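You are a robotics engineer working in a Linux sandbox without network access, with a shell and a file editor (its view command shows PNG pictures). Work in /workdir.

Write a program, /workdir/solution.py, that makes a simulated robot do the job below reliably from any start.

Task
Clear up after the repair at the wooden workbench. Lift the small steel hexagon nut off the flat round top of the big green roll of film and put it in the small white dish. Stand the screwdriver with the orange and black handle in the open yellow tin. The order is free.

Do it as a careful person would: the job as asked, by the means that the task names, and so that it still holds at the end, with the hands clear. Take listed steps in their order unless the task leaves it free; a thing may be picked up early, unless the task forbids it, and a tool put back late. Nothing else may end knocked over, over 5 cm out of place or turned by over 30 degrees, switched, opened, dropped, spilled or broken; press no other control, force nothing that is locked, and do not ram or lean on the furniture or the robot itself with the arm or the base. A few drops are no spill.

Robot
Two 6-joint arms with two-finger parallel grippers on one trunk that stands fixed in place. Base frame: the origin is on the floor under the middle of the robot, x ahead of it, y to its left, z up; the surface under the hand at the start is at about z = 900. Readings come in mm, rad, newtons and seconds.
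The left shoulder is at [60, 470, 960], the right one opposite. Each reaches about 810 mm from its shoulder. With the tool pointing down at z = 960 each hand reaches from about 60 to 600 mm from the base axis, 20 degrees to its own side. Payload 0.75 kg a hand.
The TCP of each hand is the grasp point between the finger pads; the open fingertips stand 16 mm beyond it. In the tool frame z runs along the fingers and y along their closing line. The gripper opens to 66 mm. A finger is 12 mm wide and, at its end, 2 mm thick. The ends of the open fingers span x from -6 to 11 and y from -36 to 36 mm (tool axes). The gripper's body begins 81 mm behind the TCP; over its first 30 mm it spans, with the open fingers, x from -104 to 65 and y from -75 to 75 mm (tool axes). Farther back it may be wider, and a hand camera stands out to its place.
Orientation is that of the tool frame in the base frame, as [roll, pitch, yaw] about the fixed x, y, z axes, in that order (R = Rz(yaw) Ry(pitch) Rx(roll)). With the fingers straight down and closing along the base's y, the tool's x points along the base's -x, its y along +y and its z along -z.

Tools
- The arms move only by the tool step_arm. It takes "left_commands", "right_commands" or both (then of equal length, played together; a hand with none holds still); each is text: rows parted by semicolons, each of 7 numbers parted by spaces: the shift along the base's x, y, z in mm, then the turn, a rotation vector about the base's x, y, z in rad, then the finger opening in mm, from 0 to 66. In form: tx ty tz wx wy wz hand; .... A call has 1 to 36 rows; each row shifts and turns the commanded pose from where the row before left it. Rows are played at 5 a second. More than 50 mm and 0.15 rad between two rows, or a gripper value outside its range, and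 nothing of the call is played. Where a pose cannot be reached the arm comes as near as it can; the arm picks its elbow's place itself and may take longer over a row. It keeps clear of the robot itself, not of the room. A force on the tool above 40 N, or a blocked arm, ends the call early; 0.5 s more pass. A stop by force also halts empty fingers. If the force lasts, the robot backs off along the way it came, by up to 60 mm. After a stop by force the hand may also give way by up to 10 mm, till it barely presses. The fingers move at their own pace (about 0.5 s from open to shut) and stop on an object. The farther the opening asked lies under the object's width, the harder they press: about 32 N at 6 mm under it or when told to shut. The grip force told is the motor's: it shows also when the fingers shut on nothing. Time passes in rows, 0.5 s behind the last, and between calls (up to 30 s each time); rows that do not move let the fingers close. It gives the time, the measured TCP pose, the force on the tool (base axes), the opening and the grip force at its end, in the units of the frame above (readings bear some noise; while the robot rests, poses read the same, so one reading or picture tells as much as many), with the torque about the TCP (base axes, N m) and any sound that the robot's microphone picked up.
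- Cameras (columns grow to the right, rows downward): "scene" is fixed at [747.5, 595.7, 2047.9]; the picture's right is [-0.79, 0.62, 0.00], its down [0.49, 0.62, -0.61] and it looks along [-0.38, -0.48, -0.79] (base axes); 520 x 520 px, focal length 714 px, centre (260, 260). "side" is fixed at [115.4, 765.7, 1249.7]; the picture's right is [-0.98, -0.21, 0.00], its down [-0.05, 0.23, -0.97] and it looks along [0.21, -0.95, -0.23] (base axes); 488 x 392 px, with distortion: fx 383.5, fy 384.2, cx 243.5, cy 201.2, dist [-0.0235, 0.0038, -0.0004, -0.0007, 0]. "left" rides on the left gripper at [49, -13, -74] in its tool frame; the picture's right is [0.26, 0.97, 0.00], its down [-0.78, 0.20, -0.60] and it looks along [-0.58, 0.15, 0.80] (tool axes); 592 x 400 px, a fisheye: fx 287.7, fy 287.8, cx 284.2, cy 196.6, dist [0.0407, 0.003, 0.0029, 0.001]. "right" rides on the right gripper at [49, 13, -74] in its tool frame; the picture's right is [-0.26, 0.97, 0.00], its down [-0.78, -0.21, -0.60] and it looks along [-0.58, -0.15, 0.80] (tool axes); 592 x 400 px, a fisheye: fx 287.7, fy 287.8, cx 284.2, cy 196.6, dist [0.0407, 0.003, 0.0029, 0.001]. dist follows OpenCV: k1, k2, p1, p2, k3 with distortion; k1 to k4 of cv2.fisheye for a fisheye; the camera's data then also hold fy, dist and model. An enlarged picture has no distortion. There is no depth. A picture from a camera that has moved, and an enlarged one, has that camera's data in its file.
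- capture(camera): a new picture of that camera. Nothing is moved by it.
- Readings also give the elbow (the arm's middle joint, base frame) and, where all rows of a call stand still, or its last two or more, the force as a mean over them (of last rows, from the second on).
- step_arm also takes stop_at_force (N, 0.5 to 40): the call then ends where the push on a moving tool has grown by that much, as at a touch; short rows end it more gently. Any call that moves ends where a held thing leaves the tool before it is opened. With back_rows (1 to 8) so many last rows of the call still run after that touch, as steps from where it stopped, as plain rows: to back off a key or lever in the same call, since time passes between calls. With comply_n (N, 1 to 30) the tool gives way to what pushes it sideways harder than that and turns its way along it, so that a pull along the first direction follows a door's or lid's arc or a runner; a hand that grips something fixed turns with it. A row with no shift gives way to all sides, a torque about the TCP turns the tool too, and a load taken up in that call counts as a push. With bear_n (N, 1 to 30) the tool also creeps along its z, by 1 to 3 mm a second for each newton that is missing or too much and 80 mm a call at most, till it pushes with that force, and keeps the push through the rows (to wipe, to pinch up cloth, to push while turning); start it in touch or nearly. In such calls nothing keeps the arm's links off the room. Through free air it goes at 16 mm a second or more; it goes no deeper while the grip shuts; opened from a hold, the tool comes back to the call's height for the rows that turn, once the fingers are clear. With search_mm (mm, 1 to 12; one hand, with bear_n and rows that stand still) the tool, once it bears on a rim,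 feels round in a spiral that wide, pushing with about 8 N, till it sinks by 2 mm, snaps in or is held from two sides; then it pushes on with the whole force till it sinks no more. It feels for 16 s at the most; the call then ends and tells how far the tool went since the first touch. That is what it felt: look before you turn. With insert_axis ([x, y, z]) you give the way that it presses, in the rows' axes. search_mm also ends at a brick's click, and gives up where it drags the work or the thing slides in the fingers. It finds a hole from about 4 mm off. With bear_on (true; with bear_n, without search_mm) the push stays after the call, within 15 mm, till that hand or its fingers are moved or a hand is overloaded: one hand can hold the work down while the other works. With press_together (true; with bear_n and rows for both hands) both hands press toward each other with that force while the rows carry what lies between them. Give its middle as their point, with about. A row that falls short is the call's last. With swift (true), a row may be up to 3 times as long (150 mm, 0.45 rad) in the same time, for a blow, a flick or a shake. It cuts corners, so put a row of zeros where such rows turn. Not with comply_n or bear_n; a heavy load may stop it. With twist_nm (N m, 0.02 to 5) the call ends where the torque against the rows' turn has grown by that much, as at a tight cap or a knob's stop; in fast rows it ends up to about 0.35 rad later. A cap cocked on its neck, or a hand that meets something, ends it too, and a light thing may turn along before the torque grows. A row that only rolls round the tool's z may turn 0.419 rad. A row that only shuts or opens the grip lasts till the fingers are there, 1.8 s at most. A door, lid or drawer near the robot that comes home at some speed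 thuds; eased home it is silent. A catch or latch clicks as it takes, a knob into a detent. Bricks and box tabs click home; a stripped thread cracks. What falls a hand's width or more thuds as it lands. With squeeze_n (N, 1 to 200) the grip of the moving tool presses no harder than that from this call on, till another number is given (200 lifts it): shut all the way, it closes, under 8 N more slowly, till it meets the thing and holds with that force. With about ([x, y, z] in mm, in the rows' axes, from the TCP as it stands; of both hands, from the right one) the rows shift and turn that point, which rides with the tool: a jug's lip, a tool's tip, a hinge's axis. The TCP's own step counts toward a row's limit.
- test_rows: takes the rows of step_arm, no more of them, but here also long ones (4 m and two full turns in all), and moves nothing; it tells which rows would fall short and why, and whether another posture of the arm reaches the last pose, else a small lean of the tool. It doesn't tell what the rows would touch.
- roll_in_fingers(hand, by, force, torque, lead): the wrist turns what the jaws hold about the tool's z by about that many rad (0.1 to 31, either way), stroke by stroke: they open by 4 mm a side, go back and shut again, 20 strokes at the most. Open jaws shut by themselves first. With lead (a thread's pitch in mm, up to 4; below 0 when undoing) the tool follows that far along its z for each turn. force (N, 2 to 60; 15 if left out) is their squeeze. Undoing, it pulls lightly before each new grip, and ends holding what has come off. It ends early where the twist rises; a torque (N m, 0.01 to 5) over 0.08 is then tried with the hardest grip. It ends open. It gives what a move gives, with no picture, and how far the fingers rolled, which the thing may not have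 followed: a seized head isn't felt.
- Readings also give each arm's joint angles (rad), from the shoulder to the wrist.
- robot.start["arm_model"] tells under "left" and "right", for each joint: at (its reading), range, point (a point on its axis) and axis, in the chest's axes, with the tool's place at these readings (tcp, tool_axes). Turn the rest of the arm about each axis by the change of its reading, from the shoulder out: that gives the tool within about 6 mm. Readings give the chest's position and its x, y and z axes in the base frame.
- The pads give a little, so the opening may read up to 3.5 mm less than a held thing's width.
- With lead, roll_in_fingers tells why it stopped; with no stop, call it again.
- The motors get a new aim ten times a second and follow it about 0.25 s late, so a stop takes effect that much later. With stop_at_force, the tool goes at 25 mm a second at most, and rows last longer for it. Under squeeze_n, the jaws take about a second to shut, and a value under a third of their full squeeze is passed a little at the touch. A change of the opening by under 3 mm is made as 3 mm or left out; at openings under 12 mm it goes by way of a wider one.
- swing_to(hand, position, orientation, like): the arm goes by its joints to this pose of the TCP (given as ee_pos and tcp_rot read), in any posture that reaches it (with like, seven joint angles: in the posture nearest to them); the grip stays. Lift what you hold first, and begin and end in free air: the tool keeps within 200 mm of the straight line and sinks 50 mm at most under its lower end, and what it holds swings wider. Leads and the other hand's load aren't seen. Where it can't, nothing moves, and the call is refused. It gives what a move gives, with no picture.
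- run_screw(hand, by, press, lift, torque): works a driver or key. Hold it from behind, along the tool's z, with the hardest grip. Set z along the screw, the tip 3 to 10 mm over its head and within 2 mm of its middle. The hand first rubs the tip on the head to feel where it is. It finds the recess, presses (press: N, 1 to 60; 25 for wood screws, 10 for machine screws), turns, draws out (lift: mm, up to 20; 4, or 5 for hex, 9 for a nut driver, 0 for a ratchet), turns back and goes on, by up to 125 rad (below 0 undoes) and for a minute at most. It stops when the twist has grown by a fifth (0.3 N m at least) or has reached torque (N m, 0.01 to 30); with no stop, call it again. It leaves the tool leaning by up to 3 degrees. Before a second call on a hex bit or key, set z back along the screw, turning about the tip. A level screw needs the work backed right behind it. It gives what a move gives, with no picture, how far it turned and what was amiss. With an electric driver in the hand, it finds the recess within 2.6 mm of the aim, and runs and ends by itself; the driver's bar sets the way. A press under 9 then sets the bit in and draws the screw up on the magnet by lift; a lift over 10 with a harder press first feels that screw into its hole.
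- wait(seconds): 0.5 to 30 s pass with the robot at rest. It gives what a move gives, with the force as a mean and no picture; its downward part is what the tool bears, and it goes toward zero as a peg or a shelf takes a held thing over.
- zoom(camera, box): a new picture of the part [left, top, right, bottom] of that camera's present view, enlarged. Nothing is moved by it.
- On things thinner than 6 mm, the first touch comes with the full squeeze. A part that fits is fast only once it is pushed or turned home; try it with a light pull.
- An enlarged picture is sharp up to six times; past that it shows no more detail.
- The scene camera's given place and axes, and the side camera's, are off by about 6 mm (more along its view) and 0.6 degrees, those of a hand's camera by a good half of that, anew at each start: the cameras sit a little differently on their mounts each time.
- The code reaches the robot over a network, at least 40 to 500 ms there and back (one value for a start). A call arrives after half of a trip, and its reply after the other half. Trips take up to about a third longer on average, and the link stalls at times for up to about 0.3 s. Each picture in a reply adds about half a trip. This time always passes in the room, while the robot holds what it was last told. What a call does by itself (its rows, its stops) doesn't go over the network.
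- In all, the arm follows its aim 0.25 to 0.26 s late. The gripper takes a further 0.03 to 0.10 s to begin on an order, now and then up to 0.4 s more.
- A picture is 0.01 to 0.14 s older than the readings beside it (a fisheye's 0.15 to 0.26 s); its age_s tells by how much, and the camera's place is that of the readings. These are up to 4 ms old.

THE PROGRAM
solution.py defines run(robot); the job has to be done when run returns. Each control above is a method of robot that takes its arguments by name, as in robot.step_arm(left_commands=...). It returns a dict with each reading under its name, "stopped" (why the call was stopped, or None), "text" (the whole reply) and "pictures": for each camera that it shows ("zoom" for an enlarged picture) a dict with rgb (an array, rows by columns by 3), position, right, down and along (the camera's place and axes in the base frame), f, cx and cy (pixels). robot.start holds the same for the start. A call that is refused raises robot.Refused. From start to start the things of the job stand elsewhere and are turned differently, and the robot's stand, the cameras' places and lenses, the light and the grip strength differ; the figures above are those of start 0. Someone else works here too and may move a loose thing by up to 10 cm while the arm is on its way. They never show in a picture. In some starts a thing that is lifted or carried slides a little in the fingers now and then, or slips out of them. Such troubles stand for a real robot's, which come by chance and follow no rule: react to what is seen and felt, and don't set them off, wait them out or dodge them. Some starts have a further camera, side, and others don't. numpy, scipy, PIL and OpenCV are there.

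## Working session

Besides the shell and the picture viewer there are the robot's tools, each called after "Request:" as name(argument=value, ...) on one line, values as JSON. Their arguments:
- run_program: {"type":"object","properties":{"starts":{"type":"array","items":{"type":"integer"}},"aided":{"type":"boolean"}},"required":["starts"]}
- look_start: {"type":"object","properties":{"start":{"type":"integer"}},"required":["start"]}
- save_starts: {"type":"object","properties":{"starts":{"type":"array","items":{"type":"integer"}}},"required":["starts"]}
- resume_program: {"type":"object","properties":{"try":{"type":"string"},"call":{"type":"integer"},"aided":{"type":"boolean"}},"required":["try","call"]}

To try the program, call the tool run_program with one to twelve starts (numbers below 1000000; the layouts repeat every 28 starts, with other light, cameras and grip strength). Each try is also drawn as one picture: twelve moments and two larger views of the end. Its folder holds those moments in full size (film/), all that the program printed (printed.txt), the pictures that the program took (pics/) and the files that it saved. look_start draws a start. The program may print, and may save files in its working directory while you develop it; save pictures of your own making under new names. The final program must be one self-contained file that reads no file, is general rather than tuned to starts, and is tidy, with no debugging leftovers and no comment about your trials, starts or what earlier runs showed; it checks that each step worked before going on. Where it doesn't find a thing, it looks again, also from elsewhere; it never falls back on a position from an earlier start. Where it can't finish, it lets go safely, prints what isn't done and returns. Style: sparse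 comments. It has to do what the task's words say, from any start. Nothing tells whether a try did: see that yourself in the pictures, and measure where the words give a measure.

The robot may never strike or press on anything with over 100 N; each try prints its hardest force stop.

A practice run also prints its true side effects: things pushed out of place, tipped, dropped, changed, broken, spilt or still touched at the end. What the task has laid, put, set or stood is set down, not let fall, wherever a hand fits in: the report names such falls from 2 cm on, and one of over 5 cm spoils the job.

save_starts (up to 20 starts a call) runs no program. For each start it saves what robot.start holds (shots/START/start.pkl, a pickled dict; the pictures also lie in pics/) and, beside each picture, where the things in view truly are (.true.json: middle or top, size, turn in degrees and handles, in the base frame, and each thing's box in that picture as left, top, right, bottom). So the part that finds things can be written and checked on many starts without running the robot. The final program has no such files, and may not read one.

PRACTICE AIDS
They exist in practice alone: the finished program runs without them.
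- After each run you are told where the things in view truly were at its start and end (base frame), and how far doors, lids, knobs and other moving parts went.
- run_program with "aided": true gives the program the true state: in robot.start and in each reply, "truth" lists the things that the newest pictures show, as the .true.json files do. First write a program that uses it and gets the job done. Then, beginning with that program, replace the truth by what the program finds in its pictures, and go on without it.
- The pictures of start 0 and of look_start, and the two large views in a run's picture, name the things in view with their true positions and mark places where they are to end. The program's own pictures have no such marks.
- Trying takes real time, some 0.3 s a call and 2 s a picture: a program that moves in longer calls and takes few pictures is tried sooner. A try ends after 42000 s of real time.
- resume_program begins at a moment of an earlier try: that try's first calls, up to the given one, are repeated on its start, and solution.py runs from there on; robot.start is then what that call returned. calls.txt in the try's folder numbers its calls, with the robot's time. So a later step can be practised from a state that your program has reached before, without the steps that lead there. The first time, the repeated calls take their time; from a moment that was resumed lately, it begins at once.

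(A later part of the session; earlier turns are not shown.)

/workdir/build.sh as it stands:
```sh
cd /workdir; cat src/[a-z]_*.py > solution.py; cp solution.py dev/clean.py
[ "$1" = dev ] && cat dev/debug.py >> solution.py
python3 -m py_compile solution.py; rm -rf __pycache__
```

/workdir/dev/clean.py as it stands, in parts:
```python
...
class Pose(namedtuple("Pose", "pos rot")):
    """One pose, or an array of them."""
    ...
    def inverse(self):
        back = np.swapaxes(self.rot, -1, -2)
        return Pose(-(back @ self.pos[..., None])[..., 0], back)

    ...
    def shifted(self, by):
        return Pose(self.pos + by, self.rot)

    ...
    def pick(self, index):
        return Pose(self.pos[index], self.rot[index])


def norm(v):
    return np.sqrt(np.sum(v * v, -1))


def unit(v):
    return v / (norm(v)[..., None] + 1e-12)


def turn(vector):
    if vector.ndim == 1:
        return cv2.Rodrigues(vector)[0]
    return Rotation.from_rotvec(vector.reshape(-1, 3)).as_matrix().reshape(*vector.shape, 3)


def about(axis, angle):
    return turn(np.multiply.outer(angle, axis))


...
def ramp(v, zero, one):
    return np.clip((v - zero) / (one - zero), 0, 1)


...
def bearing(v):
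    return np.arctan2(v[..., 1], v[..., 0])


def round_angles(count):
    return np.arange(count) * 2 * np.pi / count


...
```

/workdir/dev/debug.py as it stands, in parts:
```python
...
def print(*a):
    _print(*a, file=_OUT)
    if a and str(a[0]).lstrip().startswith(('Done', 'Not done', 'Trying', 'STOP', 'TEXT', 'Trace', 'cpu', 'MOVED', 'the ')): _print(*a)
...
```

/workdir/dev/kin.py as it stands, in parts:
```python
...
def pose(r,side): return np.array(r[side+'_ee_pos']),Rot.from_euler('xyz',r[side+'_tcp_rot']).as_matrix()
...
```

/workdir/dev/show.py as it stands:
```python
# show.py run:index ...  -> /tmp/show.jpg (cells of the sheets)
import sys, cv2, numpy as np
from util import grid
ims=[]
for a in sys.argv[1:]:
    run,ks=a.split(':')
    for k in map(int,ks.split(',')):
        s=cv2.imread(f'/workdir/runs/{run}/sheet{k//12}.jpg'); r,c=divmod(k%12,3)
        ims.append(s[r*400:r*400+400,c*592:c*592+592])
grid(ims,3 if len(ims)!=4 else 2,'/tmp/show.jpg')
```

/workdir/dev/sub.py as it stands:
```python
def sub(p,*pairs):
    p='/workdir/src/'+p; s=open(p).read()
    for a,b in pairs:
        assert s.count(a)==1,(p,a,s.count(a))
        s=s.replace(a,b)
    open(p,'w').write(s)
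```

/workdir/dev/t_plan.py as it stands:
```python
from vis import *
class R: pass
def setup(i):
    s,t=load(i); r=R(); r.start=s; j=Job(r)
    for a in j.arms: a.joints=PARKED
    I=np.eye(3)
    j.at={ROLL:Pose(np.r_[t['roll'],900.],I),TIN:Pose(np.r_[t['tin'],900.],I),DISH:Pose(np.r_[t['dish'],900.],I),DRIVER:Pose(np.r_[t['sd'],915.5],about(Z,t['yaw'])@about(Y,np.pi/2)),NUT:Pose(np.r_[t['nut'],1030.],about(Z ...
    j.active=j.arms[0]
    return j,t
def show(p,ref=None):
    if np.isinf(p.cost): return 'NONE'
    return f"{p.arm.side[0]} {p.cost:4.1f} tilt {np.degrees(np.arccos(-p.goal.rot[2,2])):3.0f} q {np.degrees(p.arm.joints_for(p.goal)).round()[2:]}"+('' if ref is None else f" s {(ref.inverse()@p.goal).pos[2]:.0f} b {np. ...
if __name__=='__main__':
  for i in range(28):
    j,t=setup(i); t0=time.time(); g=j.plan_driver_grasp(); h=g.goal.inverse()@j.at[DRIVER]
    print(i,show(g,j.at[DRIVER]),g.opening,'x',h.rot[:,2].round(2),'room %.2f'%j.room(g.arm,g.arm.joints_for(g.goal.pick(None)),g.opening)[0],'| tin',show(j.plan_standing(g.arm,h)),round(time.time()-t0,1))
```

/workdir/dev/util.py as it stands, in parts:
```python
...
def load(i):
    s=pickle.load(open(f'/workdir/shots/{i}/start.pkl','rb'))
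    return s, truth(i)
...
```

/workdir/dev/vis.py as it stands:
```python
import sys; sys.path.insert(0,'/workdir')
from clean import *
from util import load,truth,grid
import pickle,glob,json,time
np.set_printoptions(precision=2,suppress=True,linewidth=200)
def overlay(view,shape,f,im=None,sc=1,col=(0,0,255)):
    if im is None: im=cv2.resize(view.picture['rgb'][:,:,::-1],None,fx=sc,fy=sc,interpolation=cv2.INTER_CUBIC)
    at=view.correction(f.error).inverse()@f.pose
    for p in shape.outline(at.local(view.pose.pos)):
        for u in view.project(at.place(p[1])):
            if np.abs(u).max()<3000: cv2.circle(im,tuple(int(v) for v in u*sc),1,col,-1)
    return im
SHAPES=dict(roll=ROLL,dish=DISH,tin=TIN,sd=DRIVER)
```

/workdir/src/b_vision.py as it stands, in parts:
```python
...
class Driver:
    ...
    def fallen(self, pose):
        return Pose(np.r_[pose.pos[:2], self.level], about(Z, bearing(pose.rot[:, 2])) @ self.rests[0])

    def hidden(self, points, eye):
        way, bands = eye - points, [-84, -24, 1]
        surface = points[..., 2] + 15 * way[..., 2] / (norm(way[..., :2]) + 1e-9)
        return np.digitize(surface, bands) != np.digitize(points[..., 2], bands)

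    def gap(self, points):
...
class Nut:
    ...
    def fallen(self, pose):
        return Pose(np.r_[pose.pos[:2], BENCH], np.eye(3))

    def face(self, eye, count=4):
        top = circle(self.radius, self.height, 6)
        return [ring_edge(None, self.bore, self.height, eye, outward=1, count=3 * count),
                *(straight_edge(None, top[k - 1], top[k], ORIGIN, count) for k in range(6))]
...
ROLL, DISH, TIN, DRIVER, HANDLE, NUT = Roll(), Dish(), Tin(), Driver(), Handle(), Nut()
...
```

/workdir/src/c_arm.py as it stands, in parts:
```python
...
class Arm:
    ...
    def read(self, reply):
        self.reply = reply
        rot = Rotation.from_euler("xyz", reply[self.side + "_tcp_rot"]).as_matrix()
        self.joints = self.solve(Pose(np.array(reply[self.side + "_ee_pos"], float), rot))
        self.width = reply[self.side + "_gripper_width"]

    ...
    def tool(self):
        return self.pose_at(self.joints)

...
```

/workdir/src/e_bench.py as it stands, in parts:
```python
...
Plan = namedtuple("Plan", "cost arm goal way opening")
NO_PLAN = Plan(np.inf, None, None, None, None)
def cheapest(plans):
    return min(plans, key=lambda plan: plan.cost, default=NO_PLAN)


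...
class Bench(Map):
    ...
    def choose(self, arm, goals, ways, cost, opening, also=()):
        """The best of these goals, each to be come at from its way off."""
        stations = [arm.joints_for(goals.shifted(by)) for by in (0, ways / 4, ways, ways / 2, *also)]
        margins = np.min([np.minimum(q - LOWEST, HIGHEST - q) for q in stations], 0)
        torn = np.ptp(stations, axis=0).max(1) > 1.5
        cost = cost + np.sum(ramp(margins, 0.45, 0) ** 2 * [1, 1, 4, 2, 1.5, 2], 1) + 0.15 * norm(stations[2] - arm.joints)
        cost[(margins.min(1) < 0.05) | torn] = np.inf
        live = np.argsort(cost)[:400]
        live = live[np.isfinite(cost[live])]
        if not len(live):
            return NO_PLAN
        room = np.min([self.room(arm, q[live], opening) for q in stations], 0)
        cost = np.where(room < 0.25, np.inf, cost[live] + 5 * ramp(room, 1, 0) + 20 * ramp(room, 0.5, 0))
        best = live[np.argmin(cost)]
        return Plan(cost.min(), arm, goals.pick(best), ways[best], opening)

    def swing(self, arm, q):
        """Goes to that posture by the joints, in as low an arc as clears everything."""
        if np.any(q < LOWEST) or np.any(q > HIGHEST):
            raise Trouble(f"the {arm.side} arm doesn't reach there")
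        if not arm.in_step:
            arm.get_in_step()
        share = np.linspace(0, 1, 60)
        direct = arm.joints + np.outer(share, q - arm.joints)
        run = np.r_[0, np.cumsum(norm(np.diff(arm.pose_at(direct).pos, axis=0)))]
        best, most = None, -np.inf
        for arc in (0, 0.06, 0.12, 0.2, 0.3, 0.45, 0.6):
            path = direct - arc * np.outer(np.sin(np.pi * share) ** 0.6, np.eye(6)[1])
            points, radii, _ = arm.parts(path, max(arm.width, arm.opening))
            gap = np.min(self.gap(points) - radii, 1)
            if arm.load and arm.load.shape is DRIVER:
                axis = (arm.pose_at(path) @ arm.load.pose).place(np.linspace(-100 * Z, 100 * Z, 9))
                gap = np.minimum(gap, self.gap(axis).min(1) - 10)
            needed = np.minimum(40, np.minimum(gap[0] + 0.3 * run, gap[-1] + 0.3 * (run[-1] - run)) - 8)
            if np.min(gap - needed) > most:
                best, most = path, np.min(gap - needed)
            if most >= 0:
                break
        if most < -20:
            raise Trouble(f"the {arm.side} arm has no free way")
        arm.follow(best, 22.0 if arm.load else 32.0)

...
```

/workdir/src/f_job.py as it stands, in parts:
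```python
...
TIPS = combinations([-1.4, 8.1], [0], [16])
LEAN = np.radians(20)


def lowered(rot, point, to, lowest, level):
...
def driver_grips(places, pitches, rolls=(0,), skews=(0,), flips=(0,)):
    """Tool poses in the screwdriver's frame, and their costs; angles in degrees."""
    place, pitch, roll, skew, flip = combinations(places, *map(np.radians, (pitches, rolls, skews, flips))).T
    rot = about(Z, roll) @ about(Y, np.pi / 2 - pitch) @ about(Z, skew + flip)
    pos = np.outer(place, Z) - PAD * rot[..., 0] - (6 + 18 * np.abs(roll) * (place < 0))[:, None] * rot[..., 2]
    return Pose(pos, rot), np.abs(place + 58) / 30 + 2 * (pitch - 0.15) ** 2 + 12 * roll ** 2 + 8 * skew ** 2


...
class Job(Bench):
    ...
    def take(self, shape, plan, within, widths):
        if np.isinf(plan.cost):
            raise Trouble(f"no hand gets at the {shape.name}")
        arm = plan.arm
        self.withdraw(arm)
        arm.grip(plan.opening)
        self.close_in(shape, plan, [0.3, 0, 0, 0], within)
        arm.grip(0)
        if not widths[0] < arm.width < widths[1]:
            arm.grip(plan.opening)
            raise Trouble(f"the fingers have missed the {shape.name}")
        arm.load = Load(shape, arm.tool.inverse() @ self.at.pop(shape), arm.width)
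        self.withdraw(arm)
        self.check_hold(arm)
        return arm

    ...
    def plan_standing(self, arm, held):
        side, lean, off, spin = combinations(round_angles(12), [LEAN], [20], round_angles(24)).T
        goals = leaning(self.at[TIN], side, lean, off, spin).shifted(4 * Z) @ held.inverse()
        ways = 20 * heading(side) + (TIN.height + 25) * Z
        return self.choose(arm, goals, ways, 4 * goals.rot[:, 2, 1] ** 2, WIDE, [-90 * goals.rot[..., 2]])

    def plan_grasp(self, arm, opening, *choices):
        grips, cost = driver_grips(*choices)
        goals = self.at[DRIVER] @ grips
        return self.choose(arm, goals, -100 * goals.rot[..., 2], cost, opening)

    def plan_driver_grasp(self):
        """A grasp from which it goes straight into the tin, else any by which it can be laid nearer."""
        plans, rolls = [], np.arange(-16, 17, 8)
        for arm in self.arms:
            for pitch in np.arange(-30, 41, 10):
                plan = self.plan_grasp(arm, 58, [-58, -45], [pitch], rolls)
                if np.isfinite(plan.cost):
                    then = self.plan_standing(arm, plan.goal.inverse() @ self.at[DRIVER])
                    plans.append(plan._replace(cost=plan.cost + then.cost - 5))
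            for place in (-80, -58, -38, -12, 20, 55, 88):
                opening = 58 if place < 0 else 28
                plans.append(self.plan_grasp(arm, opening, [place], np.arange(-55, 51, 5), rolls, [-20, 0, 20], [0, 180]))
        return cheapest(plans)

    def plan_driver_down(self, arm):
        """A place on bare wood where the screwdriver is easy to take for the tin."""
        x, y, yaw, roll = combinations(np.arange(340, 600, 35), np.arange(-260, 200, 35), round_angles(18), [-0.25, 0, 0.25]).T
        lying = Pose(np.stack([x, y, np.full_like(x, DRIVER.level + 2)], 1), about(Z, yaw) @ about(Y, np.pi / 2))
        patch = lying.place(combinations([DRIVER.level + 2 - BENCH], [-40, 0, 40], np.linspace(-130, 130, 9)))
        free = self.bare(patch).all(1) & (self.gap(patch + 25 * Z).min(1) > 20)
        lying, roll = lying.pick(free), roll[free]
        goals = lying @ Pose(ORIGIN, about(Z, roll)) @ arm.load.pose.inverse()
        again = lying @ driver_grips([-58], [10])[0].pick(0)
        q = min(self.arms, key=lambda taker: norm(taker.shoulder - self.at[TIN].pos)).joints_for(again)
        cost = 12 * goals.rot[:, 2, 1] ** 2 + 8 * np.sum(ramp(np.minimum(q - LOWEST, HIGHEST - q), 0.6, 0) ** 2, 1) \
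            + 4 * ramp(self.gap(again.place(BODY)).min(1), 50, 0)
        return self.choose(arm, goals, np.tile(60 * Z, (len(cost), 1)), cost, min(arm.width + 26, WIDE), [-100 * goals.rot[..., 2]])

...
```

```bash
cd /workdir/dev; python3 - <<'E'
from sub import sub
s=open('../src/e_bench.py').read()
a=s.index("        live = np.argsort(cost)[:400]"); b=s.index("    def swing(")
s=s[:a]+'''        best = NO_PLAN
        for some in np.array_split(np.argsort(cost), len(cost) // 60 + 1):
            if not len(some) or cost[some[0]] >= best.cost:
                break
            room = np.min([self.room(arm, q[some], opening) for q in stations], 0)
            total = np.where(room < 0.25, np.inf, cost[some] + 5 * ramp(room, 1, 0) + 20 * ramp(room, 0.5, 0))
            k = some[np.argmin(total)]
            best = cheapest([best, Plan(total.min(), arm, goals.pick(k), ways[k], opening)])
        return best

'''+s[b:]
open('../src/e_bench.py','w').write(s)
s=open('../src/f_job.py').read()
a=s.index("    def plan_grasp("); b=s.index("    def plan_driver_down(")
s=s[:a]+'''    def plan_grasp(self, arm, opening, *choices):
        grips, cost = driver_grips(*choices)
        goals = self.at[DRIVER] @ grips
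        ways = (-100 * unit(grips.rot[..., 2] * [1, 1, share]) @ self.at[DRIVER].rot.T for share in (1, 0.4))
        return cheapest(self.choose(arm, goals, way, cost + 0.3 * k, opening) for k, way in enumerate(ways))

    def plan_driver_grasp(self):
        """A grasp from which it goes straight into the tin, else any by which it can be laid nearer."""
        plans, rolls = [], np.arange(-16, 17, 4)
        for arm in self.arms:
            for pitch in np.arange(-30, 41, 5):
                plan = self.plan_grasp(arm, 58, [-70, -58, -45], [pitch], rolls)
                if plan.cost < cheapest(plans).cost:
                    then = self.plan_standing(arm, plan.goal.inverse() @ self.at[DRIVER])
                    plans.append(plan._replace(cost=plan.cost + then.cost))
        for arm in self.arms if cheapest(plans).cost > DETOUR else ():
            for opening, places in ((58, [-80, -58, -38, -12]), (28, [20, 55, 88])):
                plan = self.plan_grasp(arm, opening, places, np.arange(-55, 51, 5), rolls, np.arange(-30, 31, 15), [0, 180])
                plans.append(plan._replace(cost=plan.cost + DETOUR))
        return cheapest(plans)

'''+s[b:]
open('../src/f_job.py','w').write(s)
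sub('f_job.py',("LEAN = np.radians(20)\n","LEAN = np.radians(20)\nDETOUR = 6.0\n"),
("round_angles(18), [-0.25, 0, 0.25]).T","round_angles(18), np.linspace(-0.4, 0.4, 5)).T"),
("arm.tool.inverse() @ self.at.pop(shape), arm.width)","shape.gripped(arm.tool.inverse() @ self.at.pop(shape)), arm.width)"))
sub('b_vision.py',('''about(Z, bearing(pose.rot[:, 2])) @ self.rests[0])
''','''about(Z, bearing(pose.rot[:, 2])) @ self.rests[0])

    def gripped(self, pose):
        """Closing pads turn it into their plane."""
        axis, place = unit(pose.rot[:, 2] * [1, 0, 1]), pose.inverse().pos[2]
        return Pose(pose.place(place * Z) * [1, 0, 1] - place * axis, turn(np.cross(pose.rot[:, 2], axis)) @ pose.rot)
'''),('''BENCH], np.eye(3))
''','''BENCH], np.eye(3))

    def gripped(self, pose):
        return pose.shifted(-pose.place(self.height / 2 * Z)[1] * Y)
'''))
E
cd ..; sh build.sh; cd dev; python3 t_plan.py
```

```text
0 r  4.4 tilt  22 q [  38.   -8.   71. -111.] s -39 b -15 58 x [-0.97  0.   -0.26] room 1.13 | tin r  1.3 tilt  91 q [  94. -103.   72.  -42.] 0.4
1 r  1.2 tilt  13 q [  56.   -4.   72. -122.] s -53 b -10 58 x [-0.98  0.   -0.17] room 1.88 | tin r  0.4 tilt  80 q [98. 90. 68. 63.] 0.3
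2 r  0.7 tilt  15 q [ 64. -14.  75.  71.] s -56 b 15 58 x [-0.97 -0.    0.26] room 1.08 | tin r  0.3 tilt  55 q [94. 56. 82. 78.] 0.6
3 l  1.0 tilt  20 q [94. -7. 48. 18.] s -57 b 20 58 x [-0.94  0.    0.34] room 1.89 | tin l  0.7 tilt  85 q [63. 97. 43. 61.] 0.5
4 r  1.1 tilt   5 q [ 65.   3.  76. 147.] s -54 b -5 58 x [-1.    0.   -0.09] room 2.09 | tin r  0.5 tilt  78 q [ 73. -89.  43. -70.] 0.5
5 r  1.1 tilt  35 q [ 74. -33.  52.  64.] s -59 b 35 58 x [-0.82  0.    0.57] room 1.04 | tin r  0.4 tilt  75 q [107.  96.  45.  66.] 0.2
6 r  0.8 tilt  30 q [ 54. -10.  54.  20.] s -58 b 30 58 x [-0.87 -0.    0.5 ] room 1.67 | tin r  0.3 tilt  80 q [118.  87.  77.  58.] 0.2
7 l  2.8 tilt  41 q [ 64.  41.  59. -57.] s -74 b 40 58 x [-0.77 -0.    0.64] room 0.89 | tin l  0.4 tilt  70 q [ 74. -73.  51. -87.] 0.2
8 r 20.4 tilt  50 q [  31.   49.   75. -104.] s 91 b -50 28 x [ 0.56  0.32 -0.77] room 0.53 | tin NONE 0.3
9 r  0.6 tilt  15 q [ 88.  10.  58. -39.] s -56 b 15 58 x [-0.97 -0.    0.26] room 1.97 | tin r  0.4 tilt  95 q [ 94. 129.  52.  41.] 0.4
10 r  1.6 tilt  17 q [  65.  -17.   81. -112.] s -53 b -15 58 x [-0.97 -0.   -0.26] room 1.12 | tin r  0.5 tilt  85 q [102.  89.  82.  62.] 0.4
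11 r  9.1 tilt  31 q [  48.  -19.   60. -125.] s -5 b -30 58 x [-0.87  0.   -0.5 ] room 1.22 | tin NONE 0.3
12 r  2.1 tilt  16 q [ 60.   9.  69. 159.] s -53 b -15 58 x [-0.97  0.   -0.26] room 1.95 | tin r  0.8 tilt  85 q [102.  97.  70.  55.] 0.4
13 r  1.1 tilt  16 q [ 78.  16.  72. -33.] s -56 b 10 58 x [-0.98 -0.    0.17] room 0.99 | tin r  0.3 tilt  60 q [88. 60. 87. 76.] 0.3
14 r  2.9 tilt  19 q [ 93. -19.  73. -15.] s -40 b -10 58 x [-0.98  0.   -0.17] room 0.84 | tin r  0.3 tilt  80 q [111.  92.  68.  59.] 0.4
15 r  0.7 tilt  11 q [60. -7. 74. 65.] s -56 b 10 58 x [-0.98 -0.    0.17] room 2.12 | tin r  0.3 tilt  60 q [90. 60. 87. 73.] 0.5
16 r  0.7 tilt  16 q [63. -8. 67. 17.] s -57 b 15 58 x [-0.97  0.    0.26] room 1.04 | tin r  0.3 tilt  95 q [92. 95. 91. 57.] 0.2
17 l  1.2 tilt  21 q [50. -7. 66. 43.] s -58 b 20 58 x [-0.94  0.    0.34] room 1.72 | tin l  0.6 tilt  86 q [  90. -116.   42.  -66.] 0.2
18 r  0.5 tilt   5 q [115.   3.  59. -34.] s -55 b 5 58 x [-1.   -0.    0.09] room 2.05 | tin r  0.4 tilt  65 q [84. 69. 63. 85.] 0.4
19 r  1.9 tilt  22 q [ 47.  15.  71. -92.] s -58 b 15 58 x [-0.97  0.    0.26] room 1.12 | tin r  0.3 tilt  95 q [111. 101.  85.  49.] 0.2
20 l  6.7 tilt  34 q [ 34. -27.  71.  85.] s -48 b 30 58 x [-0.87  0.    0.5 ] room 0.54 | tin l  0.4 tilt  80 q [ 92. -95.  57. -65.] 0.8
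21 r  6.3 tilt  22 q [  34.   -5.   72. -118.] s -39 b -15 58 x [-0.97 -0.   -0.26] room 0.76 | tin r  1.3 tilt  91 q [ 114. -109.   70.  -32.] 0.7
22 r  0.6 tilt   5 q [92. -5. 68. 71.] s -55 b 5 58 x [-1.    0.    0.09] room 2.11 | tin r  0.4 tilt  65 q [77. 67. 79. 81.] 0.5
23 r  1.2 tilt   6 q [ 68.  -6.  76. -76.] s -41 b -5 58 x [-1.    0.   -0.09] room 1.06 | tin r  0.3 tilt  75 q [110.  78.  81.  57.] 0.4
24 r  0.6 tilt  16 q [59. -7. 68. 43.] s -57 b 15 58 x [-0.97  0.    0.26] room 1.18 | tin r  0.3 tilt  55 q [92. 55. 86. 75.] 0.2
25 l  8.2 tilt  31 q [54. 29. 69. 94.] s -31 b -30 58 x [-0.87  0.   -0.5 ] room 1.06 | tin NONE 0.4
26 r  1.5 tilt  13 q [ 59.   5.  71. 118.] s -53 b -10 58 x [-0.98 -0.   -0.17] room 2.13 | tin r  0.7 tilt  88 q [ 72. 102.  53.  51.] 0.3
27 r  2.0 tilt  19 q [  45.   -3.   69. -133.] s -52 b -15 58 x [-0.97 -0.   -0.26] room 1.94 | tin r  0.4 tilt  85 q [ 83. 111.  40.  58.] 0.2
```

```bash
cd /workdir; sh build.sh dev
```

```text
(no output)
```

Request:
run_program(starts=[8,11,25,20,7,21], aided=true)

```text
start 8: the program ran to its end; ended at 79 s after 35 calls; force stops 0; side effects: none; picture: runs/018_start8/film.png
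truly, at the start (base frame, mm): nut middle [594.0, 130.0, 1034.0], turned -90.0 degrees; oven dish top [499.0, 167.0, 904.0], turned 167.0 degrees; cross screwdriver middle [665.0, -94.0, 915.0], turned -99.0 degrees; tea tin middle [548.0, -187.0, 952.0], turned 74.0 degrees
truly, at the end (base frame, mm): nut middle [664.0, 155.0, 908.0], turned -171.0 degrees; oven dish top [499.0, 167.0, 904.0], turned 167.0 degrees; cross screwdriver middle [665.0, -94.0, 915.0], turned -99.0 degrees; tea tin middle [548.0, -187.0, 952.0], turned 74.0 degrees; hex key middle [559.0, -350.0, 902.0], turned -70.0 degrees; film roll middle [659.0, 130.0, 965.0], turned -90.0 degrees; rubber mallet middle [559.0, -500.0, 929.0], turned 0.0 degrees; drying dish middle [499.0, 167.0, 915.0], turned 167.0 degrees; seal jaw middle [759.0, -470.0, 920.0], turned -96.0 degrees
   TEXT heard: thud
Trying again: the nut isn't where it was
Traceback (most recent call last):
  File "solution.py", line 1370, in run
    try: _run(_Robot(robot))
         ~~~~^^^^^^^^^^^^^^^
  File "solution.py", line 1257, in run
    done = not job.holder() and job.attempt(step, 12)
                                ~~~~~~~~~~~^^^^^^^^^^
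  File "solution.py", line 1246, in attempt
    if step():
       ~~~~^^
  File "solution.py", line 1121, in clear_nut
    arm = self.take(NUT, cheapest(self.plan_nut_grasp(arm) for arm in self.arms), 1.5, (4, 21))
  File "solution.py", line 1365, in take
    print(f"take {shape.name} {plan.arm.side} cost {plan.cost:.1f} z {(plan.goal.rot[:, 2] * 100).round()} x {(plan.goal.rot[:, 0] * 100).round()} rel {(self.at[shape].inverse() @ plan.goal).pos}"); return _take(self, shape, plan, *a)
                               ^^^^^^^^^^^^^
AttributeError: 'NoneType' object has no attribute 'side'

cpu 7 clock 78.1

start 11: the program ran to its end; ended at 211 s after 143 calls; force stops 0; side effects: none; picture: runs/018_start11/film.png
truly, at the start (base frame, mm): nut middle [535.0, 205.0, 1034.0], turned -90.0 degrees; oven dish top [413.0, 60.0, 904.0], turned -65.0 degrees; cross screwdriver middle [550.0, -50.0, 915.0], turned 178.0 degrees; tea tin middle [577.0, -193.0, 952.0], turned 87.0 degrees; drying dish middle [413.0, 60.0, 915.0], turned -65.0 degrees; scrubbing brush middle [417.0, -700.0, 942.0], turned 0.0 degrees; hex key middle [500.0, -275.0, 902.0], turned -70.0 degrees; rubber mallet middle [500.0, -425.0, 929.0], turned 0.0 degrees; film roll middle [600.0, 205.0, 965.0], turned -90.0 degrees
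truly, at the end (base frame, mm): nut middle [414.0, 60.0, 908.0], turned -89.0 degrees; oven dish top [413.0, 60.0, 904.0], turned -65.0 degrees; cross screwdriver middle [581.0, -44.0, 915.0], turned 144.0 degrees; tea tin middle [577.0, -193.0, 952.0], turned 87.0 degrees; scrubbing brush middle [417.0, -700.0, 942.0], turned 0.0 degrees; hex key middle [500.0, -275.0, 902.0], turned -70.0 degrees; rubber mallet middle [500.0, -425.0, 929.0], turned 0.0 degrees; film roll middle [600.0, 205.0, 965.0], turned -90.0 degrees
Done: the nut is in the dish
Trying again: there is no free place for the screwdriver
Trying again: there is no free place for the screwdriver
Trying again: there is no free place for the screwdriver
Trying again: there is no free place for the screwdriver
Trying again: there is no free place for the screwdriver
Trying again: there is no free place for the screwdriver
Trying again: there is no free place for the screwdriver
Trying again: there is no free place for the screwdriver
Trying again: the screwdriver isn't where it was
Trying again: the screwdriver isn't where it was
Trying again: the screwdriver isn't where it was
Not done: the screwdriver stands in the tin
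cpu 9 clock 211.1

start 25: the program ran to its end; ended at 164 s after 122 calls; force stops 0; side effects: none; picture: runs/018_start25/film.png
truly, at the start (base frame, mm): nut middle [485.0, 215.0, 1034.0], turned -90.0 degrees; oven dish top [301.0, 91.0, 904.0], turned -131.0 degrees; cross screwdriver middle [471.0, 43.0, 915.0], turned -156.0 degrees; tea tin middle [437.0, -126.0, 952.0], turned 22.0 degrees; scrubbing brush middle [367.0, -700.0, 942.0], turned 0.0 degrees; rubber mallet middle [450.0, -415.0, 929.0], turned 0.0 degrees; hex key middle [450.0, -265.0, 902.0], turned -70.0 degrees; seal jaw middle [650.0, -385.0, 920.0], turned -96.0 degrees; pull wheel middle [650.0, -590.0, 930.0], turned -96.0 degrees
truly, at the end (base frame, mm): nut middle [302.0, 93.0, 908.0], turned -121.0 degrees; oven dish top [301.0, 91.0, 904.0], turned -131.0 degrees; cross screwdriver middle [436.0, -111.0, 994.0], turned -93.0 degrees; tea tin middle [437.0, -125.0, 952.0], turned 22.0 degrees; scrubbing brush middle [367.0, -700.0, 942.0], turned 0.0 degrees; rubber mallet middle [450.0, -415.0, 929.0], turned 0.0 degrees; hex key middle [450.0, -265.0, 902.0], turned -70.0 degrees; film roll middle [550.0, 215.0, 965.0], turned -90.0 degrees; seal jaw middle [650.0, -385.0, 920.0], turned -96.0 degrees; pull wheel middle [650.0, -590.0, 930.0], turned -96.0 degrees
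Done: the nut is in the dish
Done: the screwdriver stands in the tin
cpu 7 clock 164.0

start 20: the program ran to its end; ended at 151 s after 132 calls; force stops 0; side effects: none; picture: runs/018_start20/film.png
truly, at the start (base frame, mm): nut middle [535.0, 275.0, 1034.0], turned -90.0 degrees; oven dish top [429.0, 274.0, 904.0], turned -135.0 degrees; cross screwdriver middle [548.0, 2.0, 915.0], turned -109.0 degrees; tea tin middle [432.0, -11.0, 952.0], turned 162.0 degrees; scrubbing brush middle [417.0, -650.0, 942.0], turned 0.0 degrees; rubber mallet middle [500.0, -355.0, 929.0], turned 0.0 degrees; hex key middle [500.0, -205.0, 902.0], turned -70.0 degrees
truly, at the end (base frame, mm): nut middle [433.0, 278.0, 908.0], turned 34.0 degrees; oven dish top [429.0, 274.0, 904.0], turned -135.0 degrees; cross screwdriver middle [432.0, 4.0, 994.0], turned -90.0 degrees; tea tin middle [432.0, -9.0, 952.0], turned 162.0 degrees; scrubbing brush middle [417.0, -650.0, 942.0], turned 0.0 degrees; drying dish middle [429.0, 274.0, 915.0], turned -135.0 degrees; rubber mallet middle [500.0, -355.0, 929.0], turned 0.0 degrees; hex key middle [500.0, -205.0, 902.0], turned -70.0 degrees; film roll middle [600.0, 275.0, 965.0], turned -90.0 degrees
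Trying again: the nut isn't where it was
Done: the nut is in the dish
Done: the screwdriver stands in the tin
cpu 7 clock 151.2

start 7: the program ran to its end; ended at 132 s after 84 calls; force stops 0; side effects: none; picture: runs/018_start7/film.png
truly, at the start (base frame, mm): nut middle [485.0, 232.0, 1034.0], turned -90.0 degrees; oven dish top [298.0, 268.0, 904.0], turned 154.0 degrees; cross screwdriver middle [588.0, 53.0, 915.0], turned -8.0 degrees; tea tin middle [354.0, -121.0, 952.0], turned -118.0 degrees; scrubbing brush middle [367.0, -600.0, 942.0], turned 0.0 degrees; drying dish middle [298.0, 268.0, 915.0], turned 154.0 degrees; rubber mallet middle [450.0, -398.0, 929.0], turned 0.0 degrees; film roll middle [550.0, 232.0, 965.0], turned -90.0 degrees; hex key middle [450.0, -248.0, 902.0], turned -70.0 degrees; pull wheel middle [650.0, -490.0, 930.0], turned -96.0 degrees; seal jaw middle [650.0, -368.0, 920.0], turned -96.0 degrees
truly, at the end (base frame, mm): nut middle [297.0, 269.0, 908.0], turned -93.0 degrees; oven dish top [298.0, 268.0, 904.0], turned 154.0 degrees; cross screwdriver middle [353.0, -101.0, 990.0], turned -94.0 degrees; tea tin middle [354.0, -120.0, 952.0], turned -119.0 degrees; scrubbing brush middle [367.0, -600.0, 942.0], turned 0.0 degrees; drying dish middle [298.0, 268.0, 915.0], turned 154.0 degrees; rubber mallet middle [450.0, -398.0, 929.0], turned 0.0 degrees; hex key middle [450.0, -248.0, 902.0], turned -70.0 degrees; film roll middle [550.0, 232.0, 965.0], turned -90.0 degrees; pull wheel middle [650.0, -490.0, 930.0], turned -96.0 degrees; seal jaw middle [650.0, -368.0, 920.0], turned -96.0 degrees
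Done: the nut is in the dish
Done: the screwdriver stands in the tin
cpu 4 clock 131.8

start 21: the program ran to its end; ended at 118 s after 79 calls; force stops 0; side effects: none; picture: runs/018_start21/film.png
truly, at the start (base frame, mm): nut middle [487.0, 130.0, 1034.0], turned -90.0 degrees; oven dish top [351.0, 146.0, 904.0], turned -65.0 degrees; cross screwdriver middle [517.0, -37.0, 915.0], turned 163.0 degrees; tea tin middle [503.0, -233.0, 952.0], turned -122.0 degrees; hex key middle [452.0, -350.0, 902.0], turned -70.0 degrees; rubber mallet middle [452.0, -500.0, 929.0], turned 0.0 degrees; scrubbing brush middle [417.0, -750.0, 942.0], turned 0.0 degrees; drying dish middle [351.0, 146.0, 915.0], turned -65.0 degrees; seal jaw middle [652.0, -470.0, 920.0], turned -96.0 degrees
truly, at the end (base frame, mm): nut middle [351.0, 149.0, 908.0], turned -90.0 degrees; oven dish top [351.0, 146.0, 904.0], turned -65.0 degrees; cross screwdriver middle [513.0, -244.0, 994.0], turned 135.0 degrees; tea tin middle [504.0, -234.0, 952.0], turned -124.0 degrees; hex key middle [452.0, -350.0, 902.0], turned -70.0 degrees; rubber mallet middle [452.0, -500.0, 929.0], turned 0.0 degrees; scrubbing brush middle [417.0, -750.0, 942.0], turned 0.0 degrees; drying dish middle [351.0, 146.0, 915.0], turned -65.0 degrees; seal jaw middle [652.0, -470.0, 920.0], turned -96.0 degrees
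Done: the nut is in the dish
Done: the screwdriver stands in the tin
cpu 3 clock 117.9
```

```bash
cd /workdir/dev; cat ../runs/018_start8/log.txt | sed -E 's/ lag \[[^]]*\]( \[[^]]*\])?//; s/  +/ /g' | cut -c1-230 | head -48; python3 show.py 018_start8:3,5,7,9,11,13
```

```text
[3.9] swing left to [ 0. -19. 91. 0. 109. 0.] left [-2.8 1.1 6.4] w 65.9
[8.8] swing right to [ 0. -19. 91. 0. 109. 0.] left [-3.6 0.6 7.1] w 65.9
[8.8] #0 scene dish True | film 0.84/1.00 tin 0.93/1.00 scre 0.94/1.00 dish 0.98/1.00 | tin[11.6 -5.3] scr[12.1 -5.3] dis[12.7 -4. ]
[16.5] swing left to [ -24. 22. 56. -17. 88. -131.] left [ 0.4 2.3 -1.6] w 65.9
[16.5] #1 left dish True | fing 0.64/1.00 film 0.95/0.29 dish 0.92/1.00 | tin[ 5. -2.2] scr[ 5.5 -2.2] dis[ 5.8 -0.9] | dq [ 0.7 -0.3 0.3 -1.4 -1.5 -1. ] tcp [ 504.3 210.2 1096.4]
 match_nut reach 30: 0.21 [485.8 179.1 904. ]
[16.5] #2 scene nut False | film 0.85/1.00 tin 0.93/1.00 dish 0.93/1.00 scre 0.93/1.00 | tin[ 4.7 -2.7] scr[ 5.1 -2.5] dis[ 5.6 -1.1]
[19.6] swing left to [ -17. 24. 48. -29. 76. -136.] left [-2. -2.1 -0. ] w 65.9
[19.6] #3 left nut False | fing 0.92/1.00 film 0.97/0.80 tin 0.96/0.79 dish 0.96/1.00 scre 0.34/1.00 | tin[ 5.5 -3.3] scr[ 5.7 -3.1] dis[ 5.9 -2.1] | dq [ 0.5 -0.1 0. -1.3 -1.3 -1.4] tcp [ 569.8 216.3 1163.9]
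 match_nut reach 96: 0.66 [ 599.5 128.8 1030. ]
 nut fit 1.00/1.00 at [ 599.7 127.8 1030. ] err [ 5.7 -2.2 0. ] tcp [ 569.7 216.2 1163.9]
take nut left cost 2.8 z [ 55. -17. -82.] x [ 78. -24. 57.] rel [-6.8 7.7 14.9]
[21.7] grip 40 -> 40.2
[36.6] swing left to [-38. 26. 50. 14. 72. 160.] left [2.1 0.6 0.3] w 40.2
[36.6] #4 scene - False | film 0.84/1.00 tin 0.92/1.00 scre 0.95/1.00 | tin[ 5. -3.6] scr[ 5.3 -3.4] dis[ 5.6 -2.3] nut[ 5.5 -2.4]
[36.6] #5 left nut False | film 0.86/0.55 tin 0.98/1.00 dish 0.88/0.81 scre 0.54/1.00 | tin[ 5.5 -4.6] scr[ 6.1 -3.9] dis[ 6.4 -2.8] nut[ 6.2 -3. ] | dq [ 0.5 0.1 -0.6 -1.1 -1.1 -1.6] tcp [ 549. 144.3 1112.8]
 match_nut reach 15: 0.89 [ 599.7 127. 1030. ]
 nut fit 1.00/1.00 at [ 600.4 126.8 1030. ] err [ 6.4 -3.2 0. ] tcp [ 549. 144.2 1112.7]
 TEXT heard: thud
[39.8] move by [ 28.4 -10.4 -48.1] x1 left [-3.7 -0.8 -2.3] w 40.2
[39.8] #6 scene - False | film 0.85/0.91 tin 0.92/1.00 scre 0.94/1.00 | tin[ 5.3 -4.8] scr[ 5.8 -4.1] dis[ 6.2 -3.1] nut[-63.8 -28.4]
[39.8] #7 left nut False | film 1.00/0.42 tin 0.96/0.77 dish 0.96/0.85 scre 0.42/1.00 | tin[ 4.7 -4.5] scr[ 5.6 -3.9] dis[ 6.2 -2.6] nut[-63.8 -28.2] | dq [ 0.4 0.1 -0.7 -1.1 -1.1 -1.7] tcp [ 573.7 132.9 1062.8]
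 match_nut reach 15: 0.09 [ 614.7 124.8 1030. ]
Trying again: the nut isn't where it was
[43.1] move by [-27. 10.1 47.6] x1 left [ 4.1 1.1 -2.1] w 40.2
[44.5] grip 66 -> 65.9
[44.5] #8 scene dish False | film 0.81/1.00 tin 0.91/1.00 scre 0.95/1.00 dish 0.26/1.00 | tin[ 4.6 -4.5] scr[ 5.4 -3.9] dis[ 6.1 -2.6] nut[-63.9 -28.3]
[47.1] swing left to [-44. 18. 63. 16. 85. 139.] left [ 2.9 -1.3 2.9] w 65.9
[47.1] #9 left dish True | fing 0.97/1.00 film 0.87/0.20 tin 0.96/0.76 scre 0.78/0.76 dish 1.00/1.00 | tin[ 5. -4.4] scr[ 4.2 -3.2] dis[ 5.9 -3. ] nut[-64.2 -28.3] | dq [ 0.4 0.1 -0.4 -1. -1.1 -1.9] tcp [ 461.1 163.6 1097. ]
 match_nut reach 30: 0.27 [485.4 141.5 904. ]
[47.1] #10 scene nut False | film 0.85/1.00 tin 0.92/1.00 dish 0.91/1.00 scre 0.94/1.00 | tin[ 5.1 -4.4] scr[ 4.5 -3.4] dis[ 5.8 -2.9] nut[-64.1 -28.3]
[50.0] swing left to [-50. 22. 50. 34. 79. 135.] left [-2.3 1.9 -3.5] w 65.9
[50.0] #11 left nut False | film 0.96/0.85 tin 0.98/0.47 dish 0.87/1.00 scre 0.76/1.00 | tin[ 5.3 -4.5] scr[ 4.7 -3.7] dis[ 5.8 -3.5] nut[-64.1 -28.5] | dq [ 0.4 0.1 -0.5 -1. -1.1 -2. ] tcp [ 491.5 128.4 1169. ]
 match_nut reach 96: 0.17 [ 668.2 215.9 1030. ]
 match_nut reach 220: 0.31 [720.8 101.3 900. ]
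[53.3] swing left to [-50. 21. 65. 30. 72. 129.] left [ 2. -3.6 -1.1] w 65.9
[53.3] #12 left nut False | film 0.94/0.33 tin 0.93/0.95 dish 1.00/0.66 scre 0.80/1.00 | tin[ 5.3 -5. ] scr[ 4.2 -3.6] dis[ 5.1 -4.3] nut[-64.5 -28.6] | dq [ 0.4 -0. -0.4 -1. -1.1 -2. ] tcp [ 483.7 116.6 1085.9]
 match_nut reach 96: 0.15 [ 615.1 47.3 1030. ]
 match_nut reach 220: 0.25 [667.9 -2.1 900. ]
[57.1] swing left to [-28. 21. 55. 16. 89. 141.] left [-0.8 -0.5 -1.6] w 65.9
[57.1] #13 left nut False | film 0.95/0.72 tin 1.00/0.11 dish 1.00/0.65 scre 0.52/0.48 | tin[ 4.7 -4.7] scr[ 3.4 -3.2] dis[ 4.2 -3.6] nut[-65.1 -28.4] | dq [ 0.3 -0. -0.2 -1.1 -1.1 -2.1] tcp [ 534.9 281.6 1108.4]
 match_nut reach 96: 0.36 [ 638. 159.1 1030. ]
 match_nut reach 220: 0.27 [634.3 243. 900. ]
[61.3] swing left to [-52. 12. 65. 10. 93. 146.] left [2.3 1.3 5.3] w 65.9
[61.3] #14 left nut False | tin 1.00/0.12 dish 0.95/0.37 | tin[ 4.4 -4.3] scr[ 3.2 -2.9] dis[ 3.9 -3.2] nut[-65.2 -28.1] | dq [ 0.4 -0.1 -0.2 -1. -1.2 -2. ] tcp [ 366.5 131.4 1123.1]
 match_nut reach 96: 0.00 None
 match_nut reach 220: 0.24 [433.4 235.3 900. ]
[70.8] swing left to [ 0. -19. 91. 0. 109. 0.] left [-0.2 0.8 6. ] w 65.9
```

View /tmp/show.jpg

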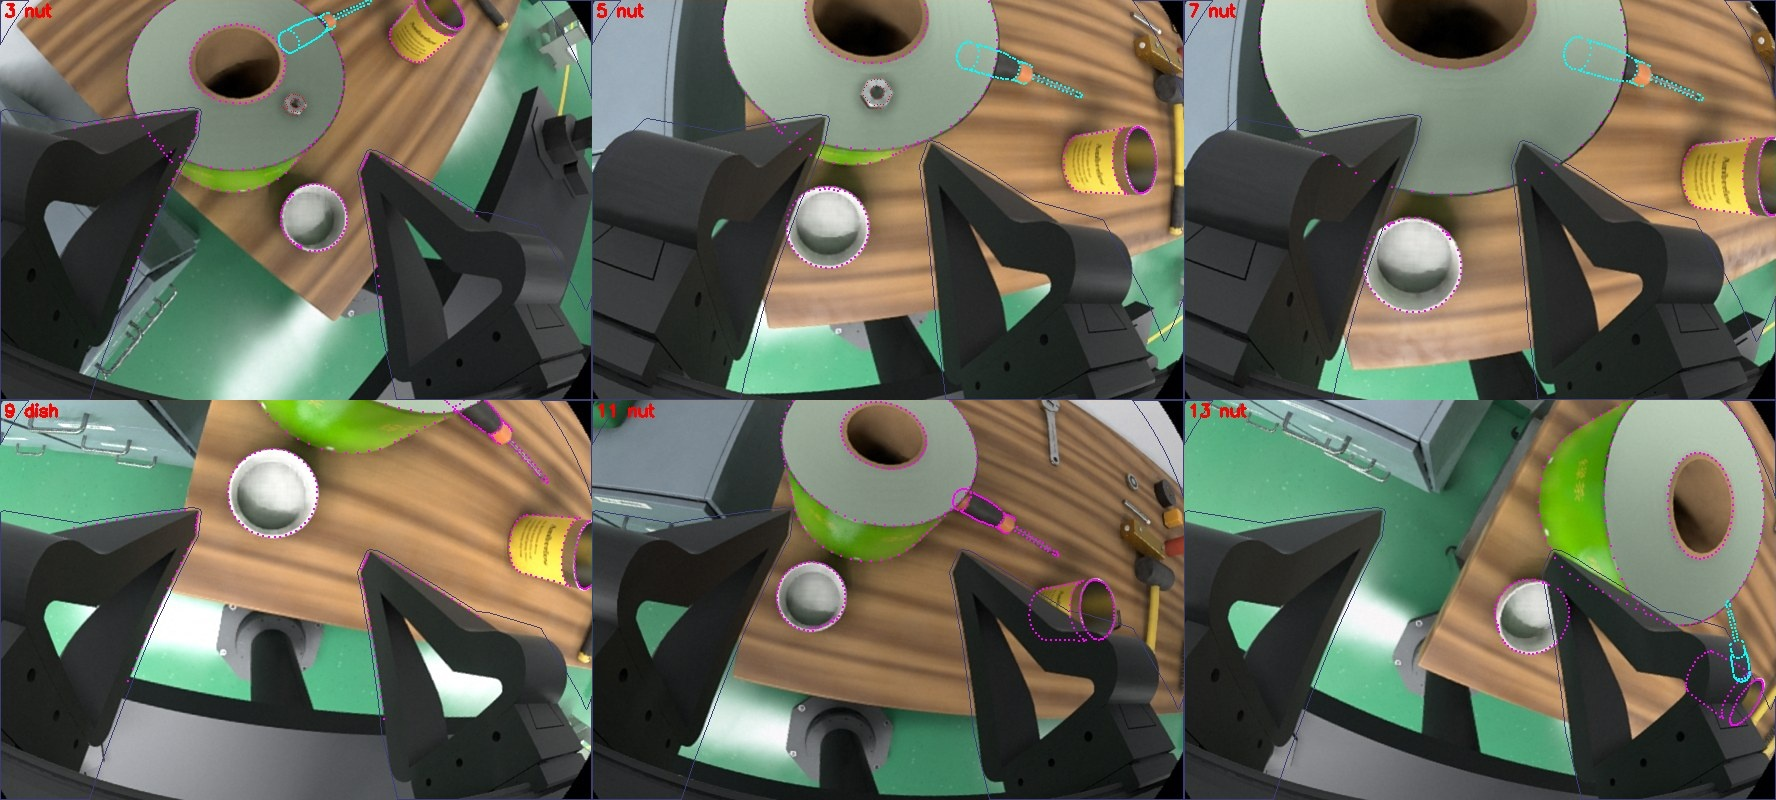

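```bash
cd /workdir/dev; cat > t_moved.py <<'E'
from vis import *
for run in sorted(sum([glob.glob('../runs/'+a) for a in sys.argv[1:]],[])):
    try: L=pickle.load(open(run+'/log.pkl','rb'))
    except Exception: continue
    out=[]; last={}
    for k,e in enumerate(L):
        T=e.get('truth') or {}
        for n in('nut','tea tin','oven dish','cross screwdriver'):
            if n not in T: continue
            p=np.array(T[n].get('centre') or T[n]['top'])
            if n in last and norm(p-last[n])>12 and abs(p[2]-last[n][2])<3 or n in last and n=='nut' and p[2]<920 and last[n][2]>1000 and not e.get('load'):
                tcp=[x for x in L[:k+1] if 'reading' in x][-1]['reading'][0]
                out.append(f"#{k} {n} {last[n]}->{p} tcp dist {norm(tcp-last[n]):.0f}"+(f" from roll centre {(p-T['film roll']['centre'])[:2]}" if n=='nut' and 'film roll' in T else ''))
            last[n]=p
    print(run[8:],*out,sep='\n     ')
E
python3 t_moved.py '01[4-8]*'; cat ../runs/018_start8/calls.txt | sed -n 14,22p | cut -c1-200
```

```text
014_start1
015_start1
015_start3
016_start1
     #7 nut [ 485.  143. 1034.]->[ 510.  197. 1034.] tcp dist 95 from roll centre [-40.  54.]
016_start3
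017_start0
     #32 cross screwdriver [ 490. -128. 1131.]->[ 546. -126. 1132.] tcp dist 84
017_start1
     #7 nut [ 485.  143. 1034.]->[ 518.   88. 1034.] tcp dist 95 from roll centre [-32. -55.]
017_start2
     #7 nut [ 485.  137. 1034.]->[ 491.   87. 1034.] tcp dist 96 from roll centre [-59. -50.]
     #47 cross screwdriver [392. -17. 915.]->[375. -33. 915.] tcp dist 51
017_start4
     #7 nut [ 535.  119. 1034.]->[ 589.   59. 1034.] tcp dist 95 from roll centre [-11. -60.]
017_start5
017_start6
     #7 nut [ 535.  174. 1034.]->[ 541.  144. 1034.] tcp dist 89 from roll centre [-59. -30.]
017_start7
017_start9
     #7 nut [ 535.  123. 1034.]->[ 565.  182. 1034.] tcp dist 93 from roll centre [-35.  59.]
018_start11
018_start20
     #6 nut [ 535.  275. 1034.]->[ 560.  219. 1034.] tcp dist 91 from roll centre [-40. -56.]
018_start21
018_start25
018_start7
018_start8
     #6 nut [ 594.  130. 1034.]->[664. 155. 908.] tcp dist 91 from roll centre [ 5. 25.]
14 36.9 s capture
15 37.5 s capture
16 39.8 s step_arm
17 40.2 s capture
18 40.7 s capture
19 43.1 s step_arm
20 44.5 s step_arm
21 44.8 s capture
22 47.1 s step_arm
```

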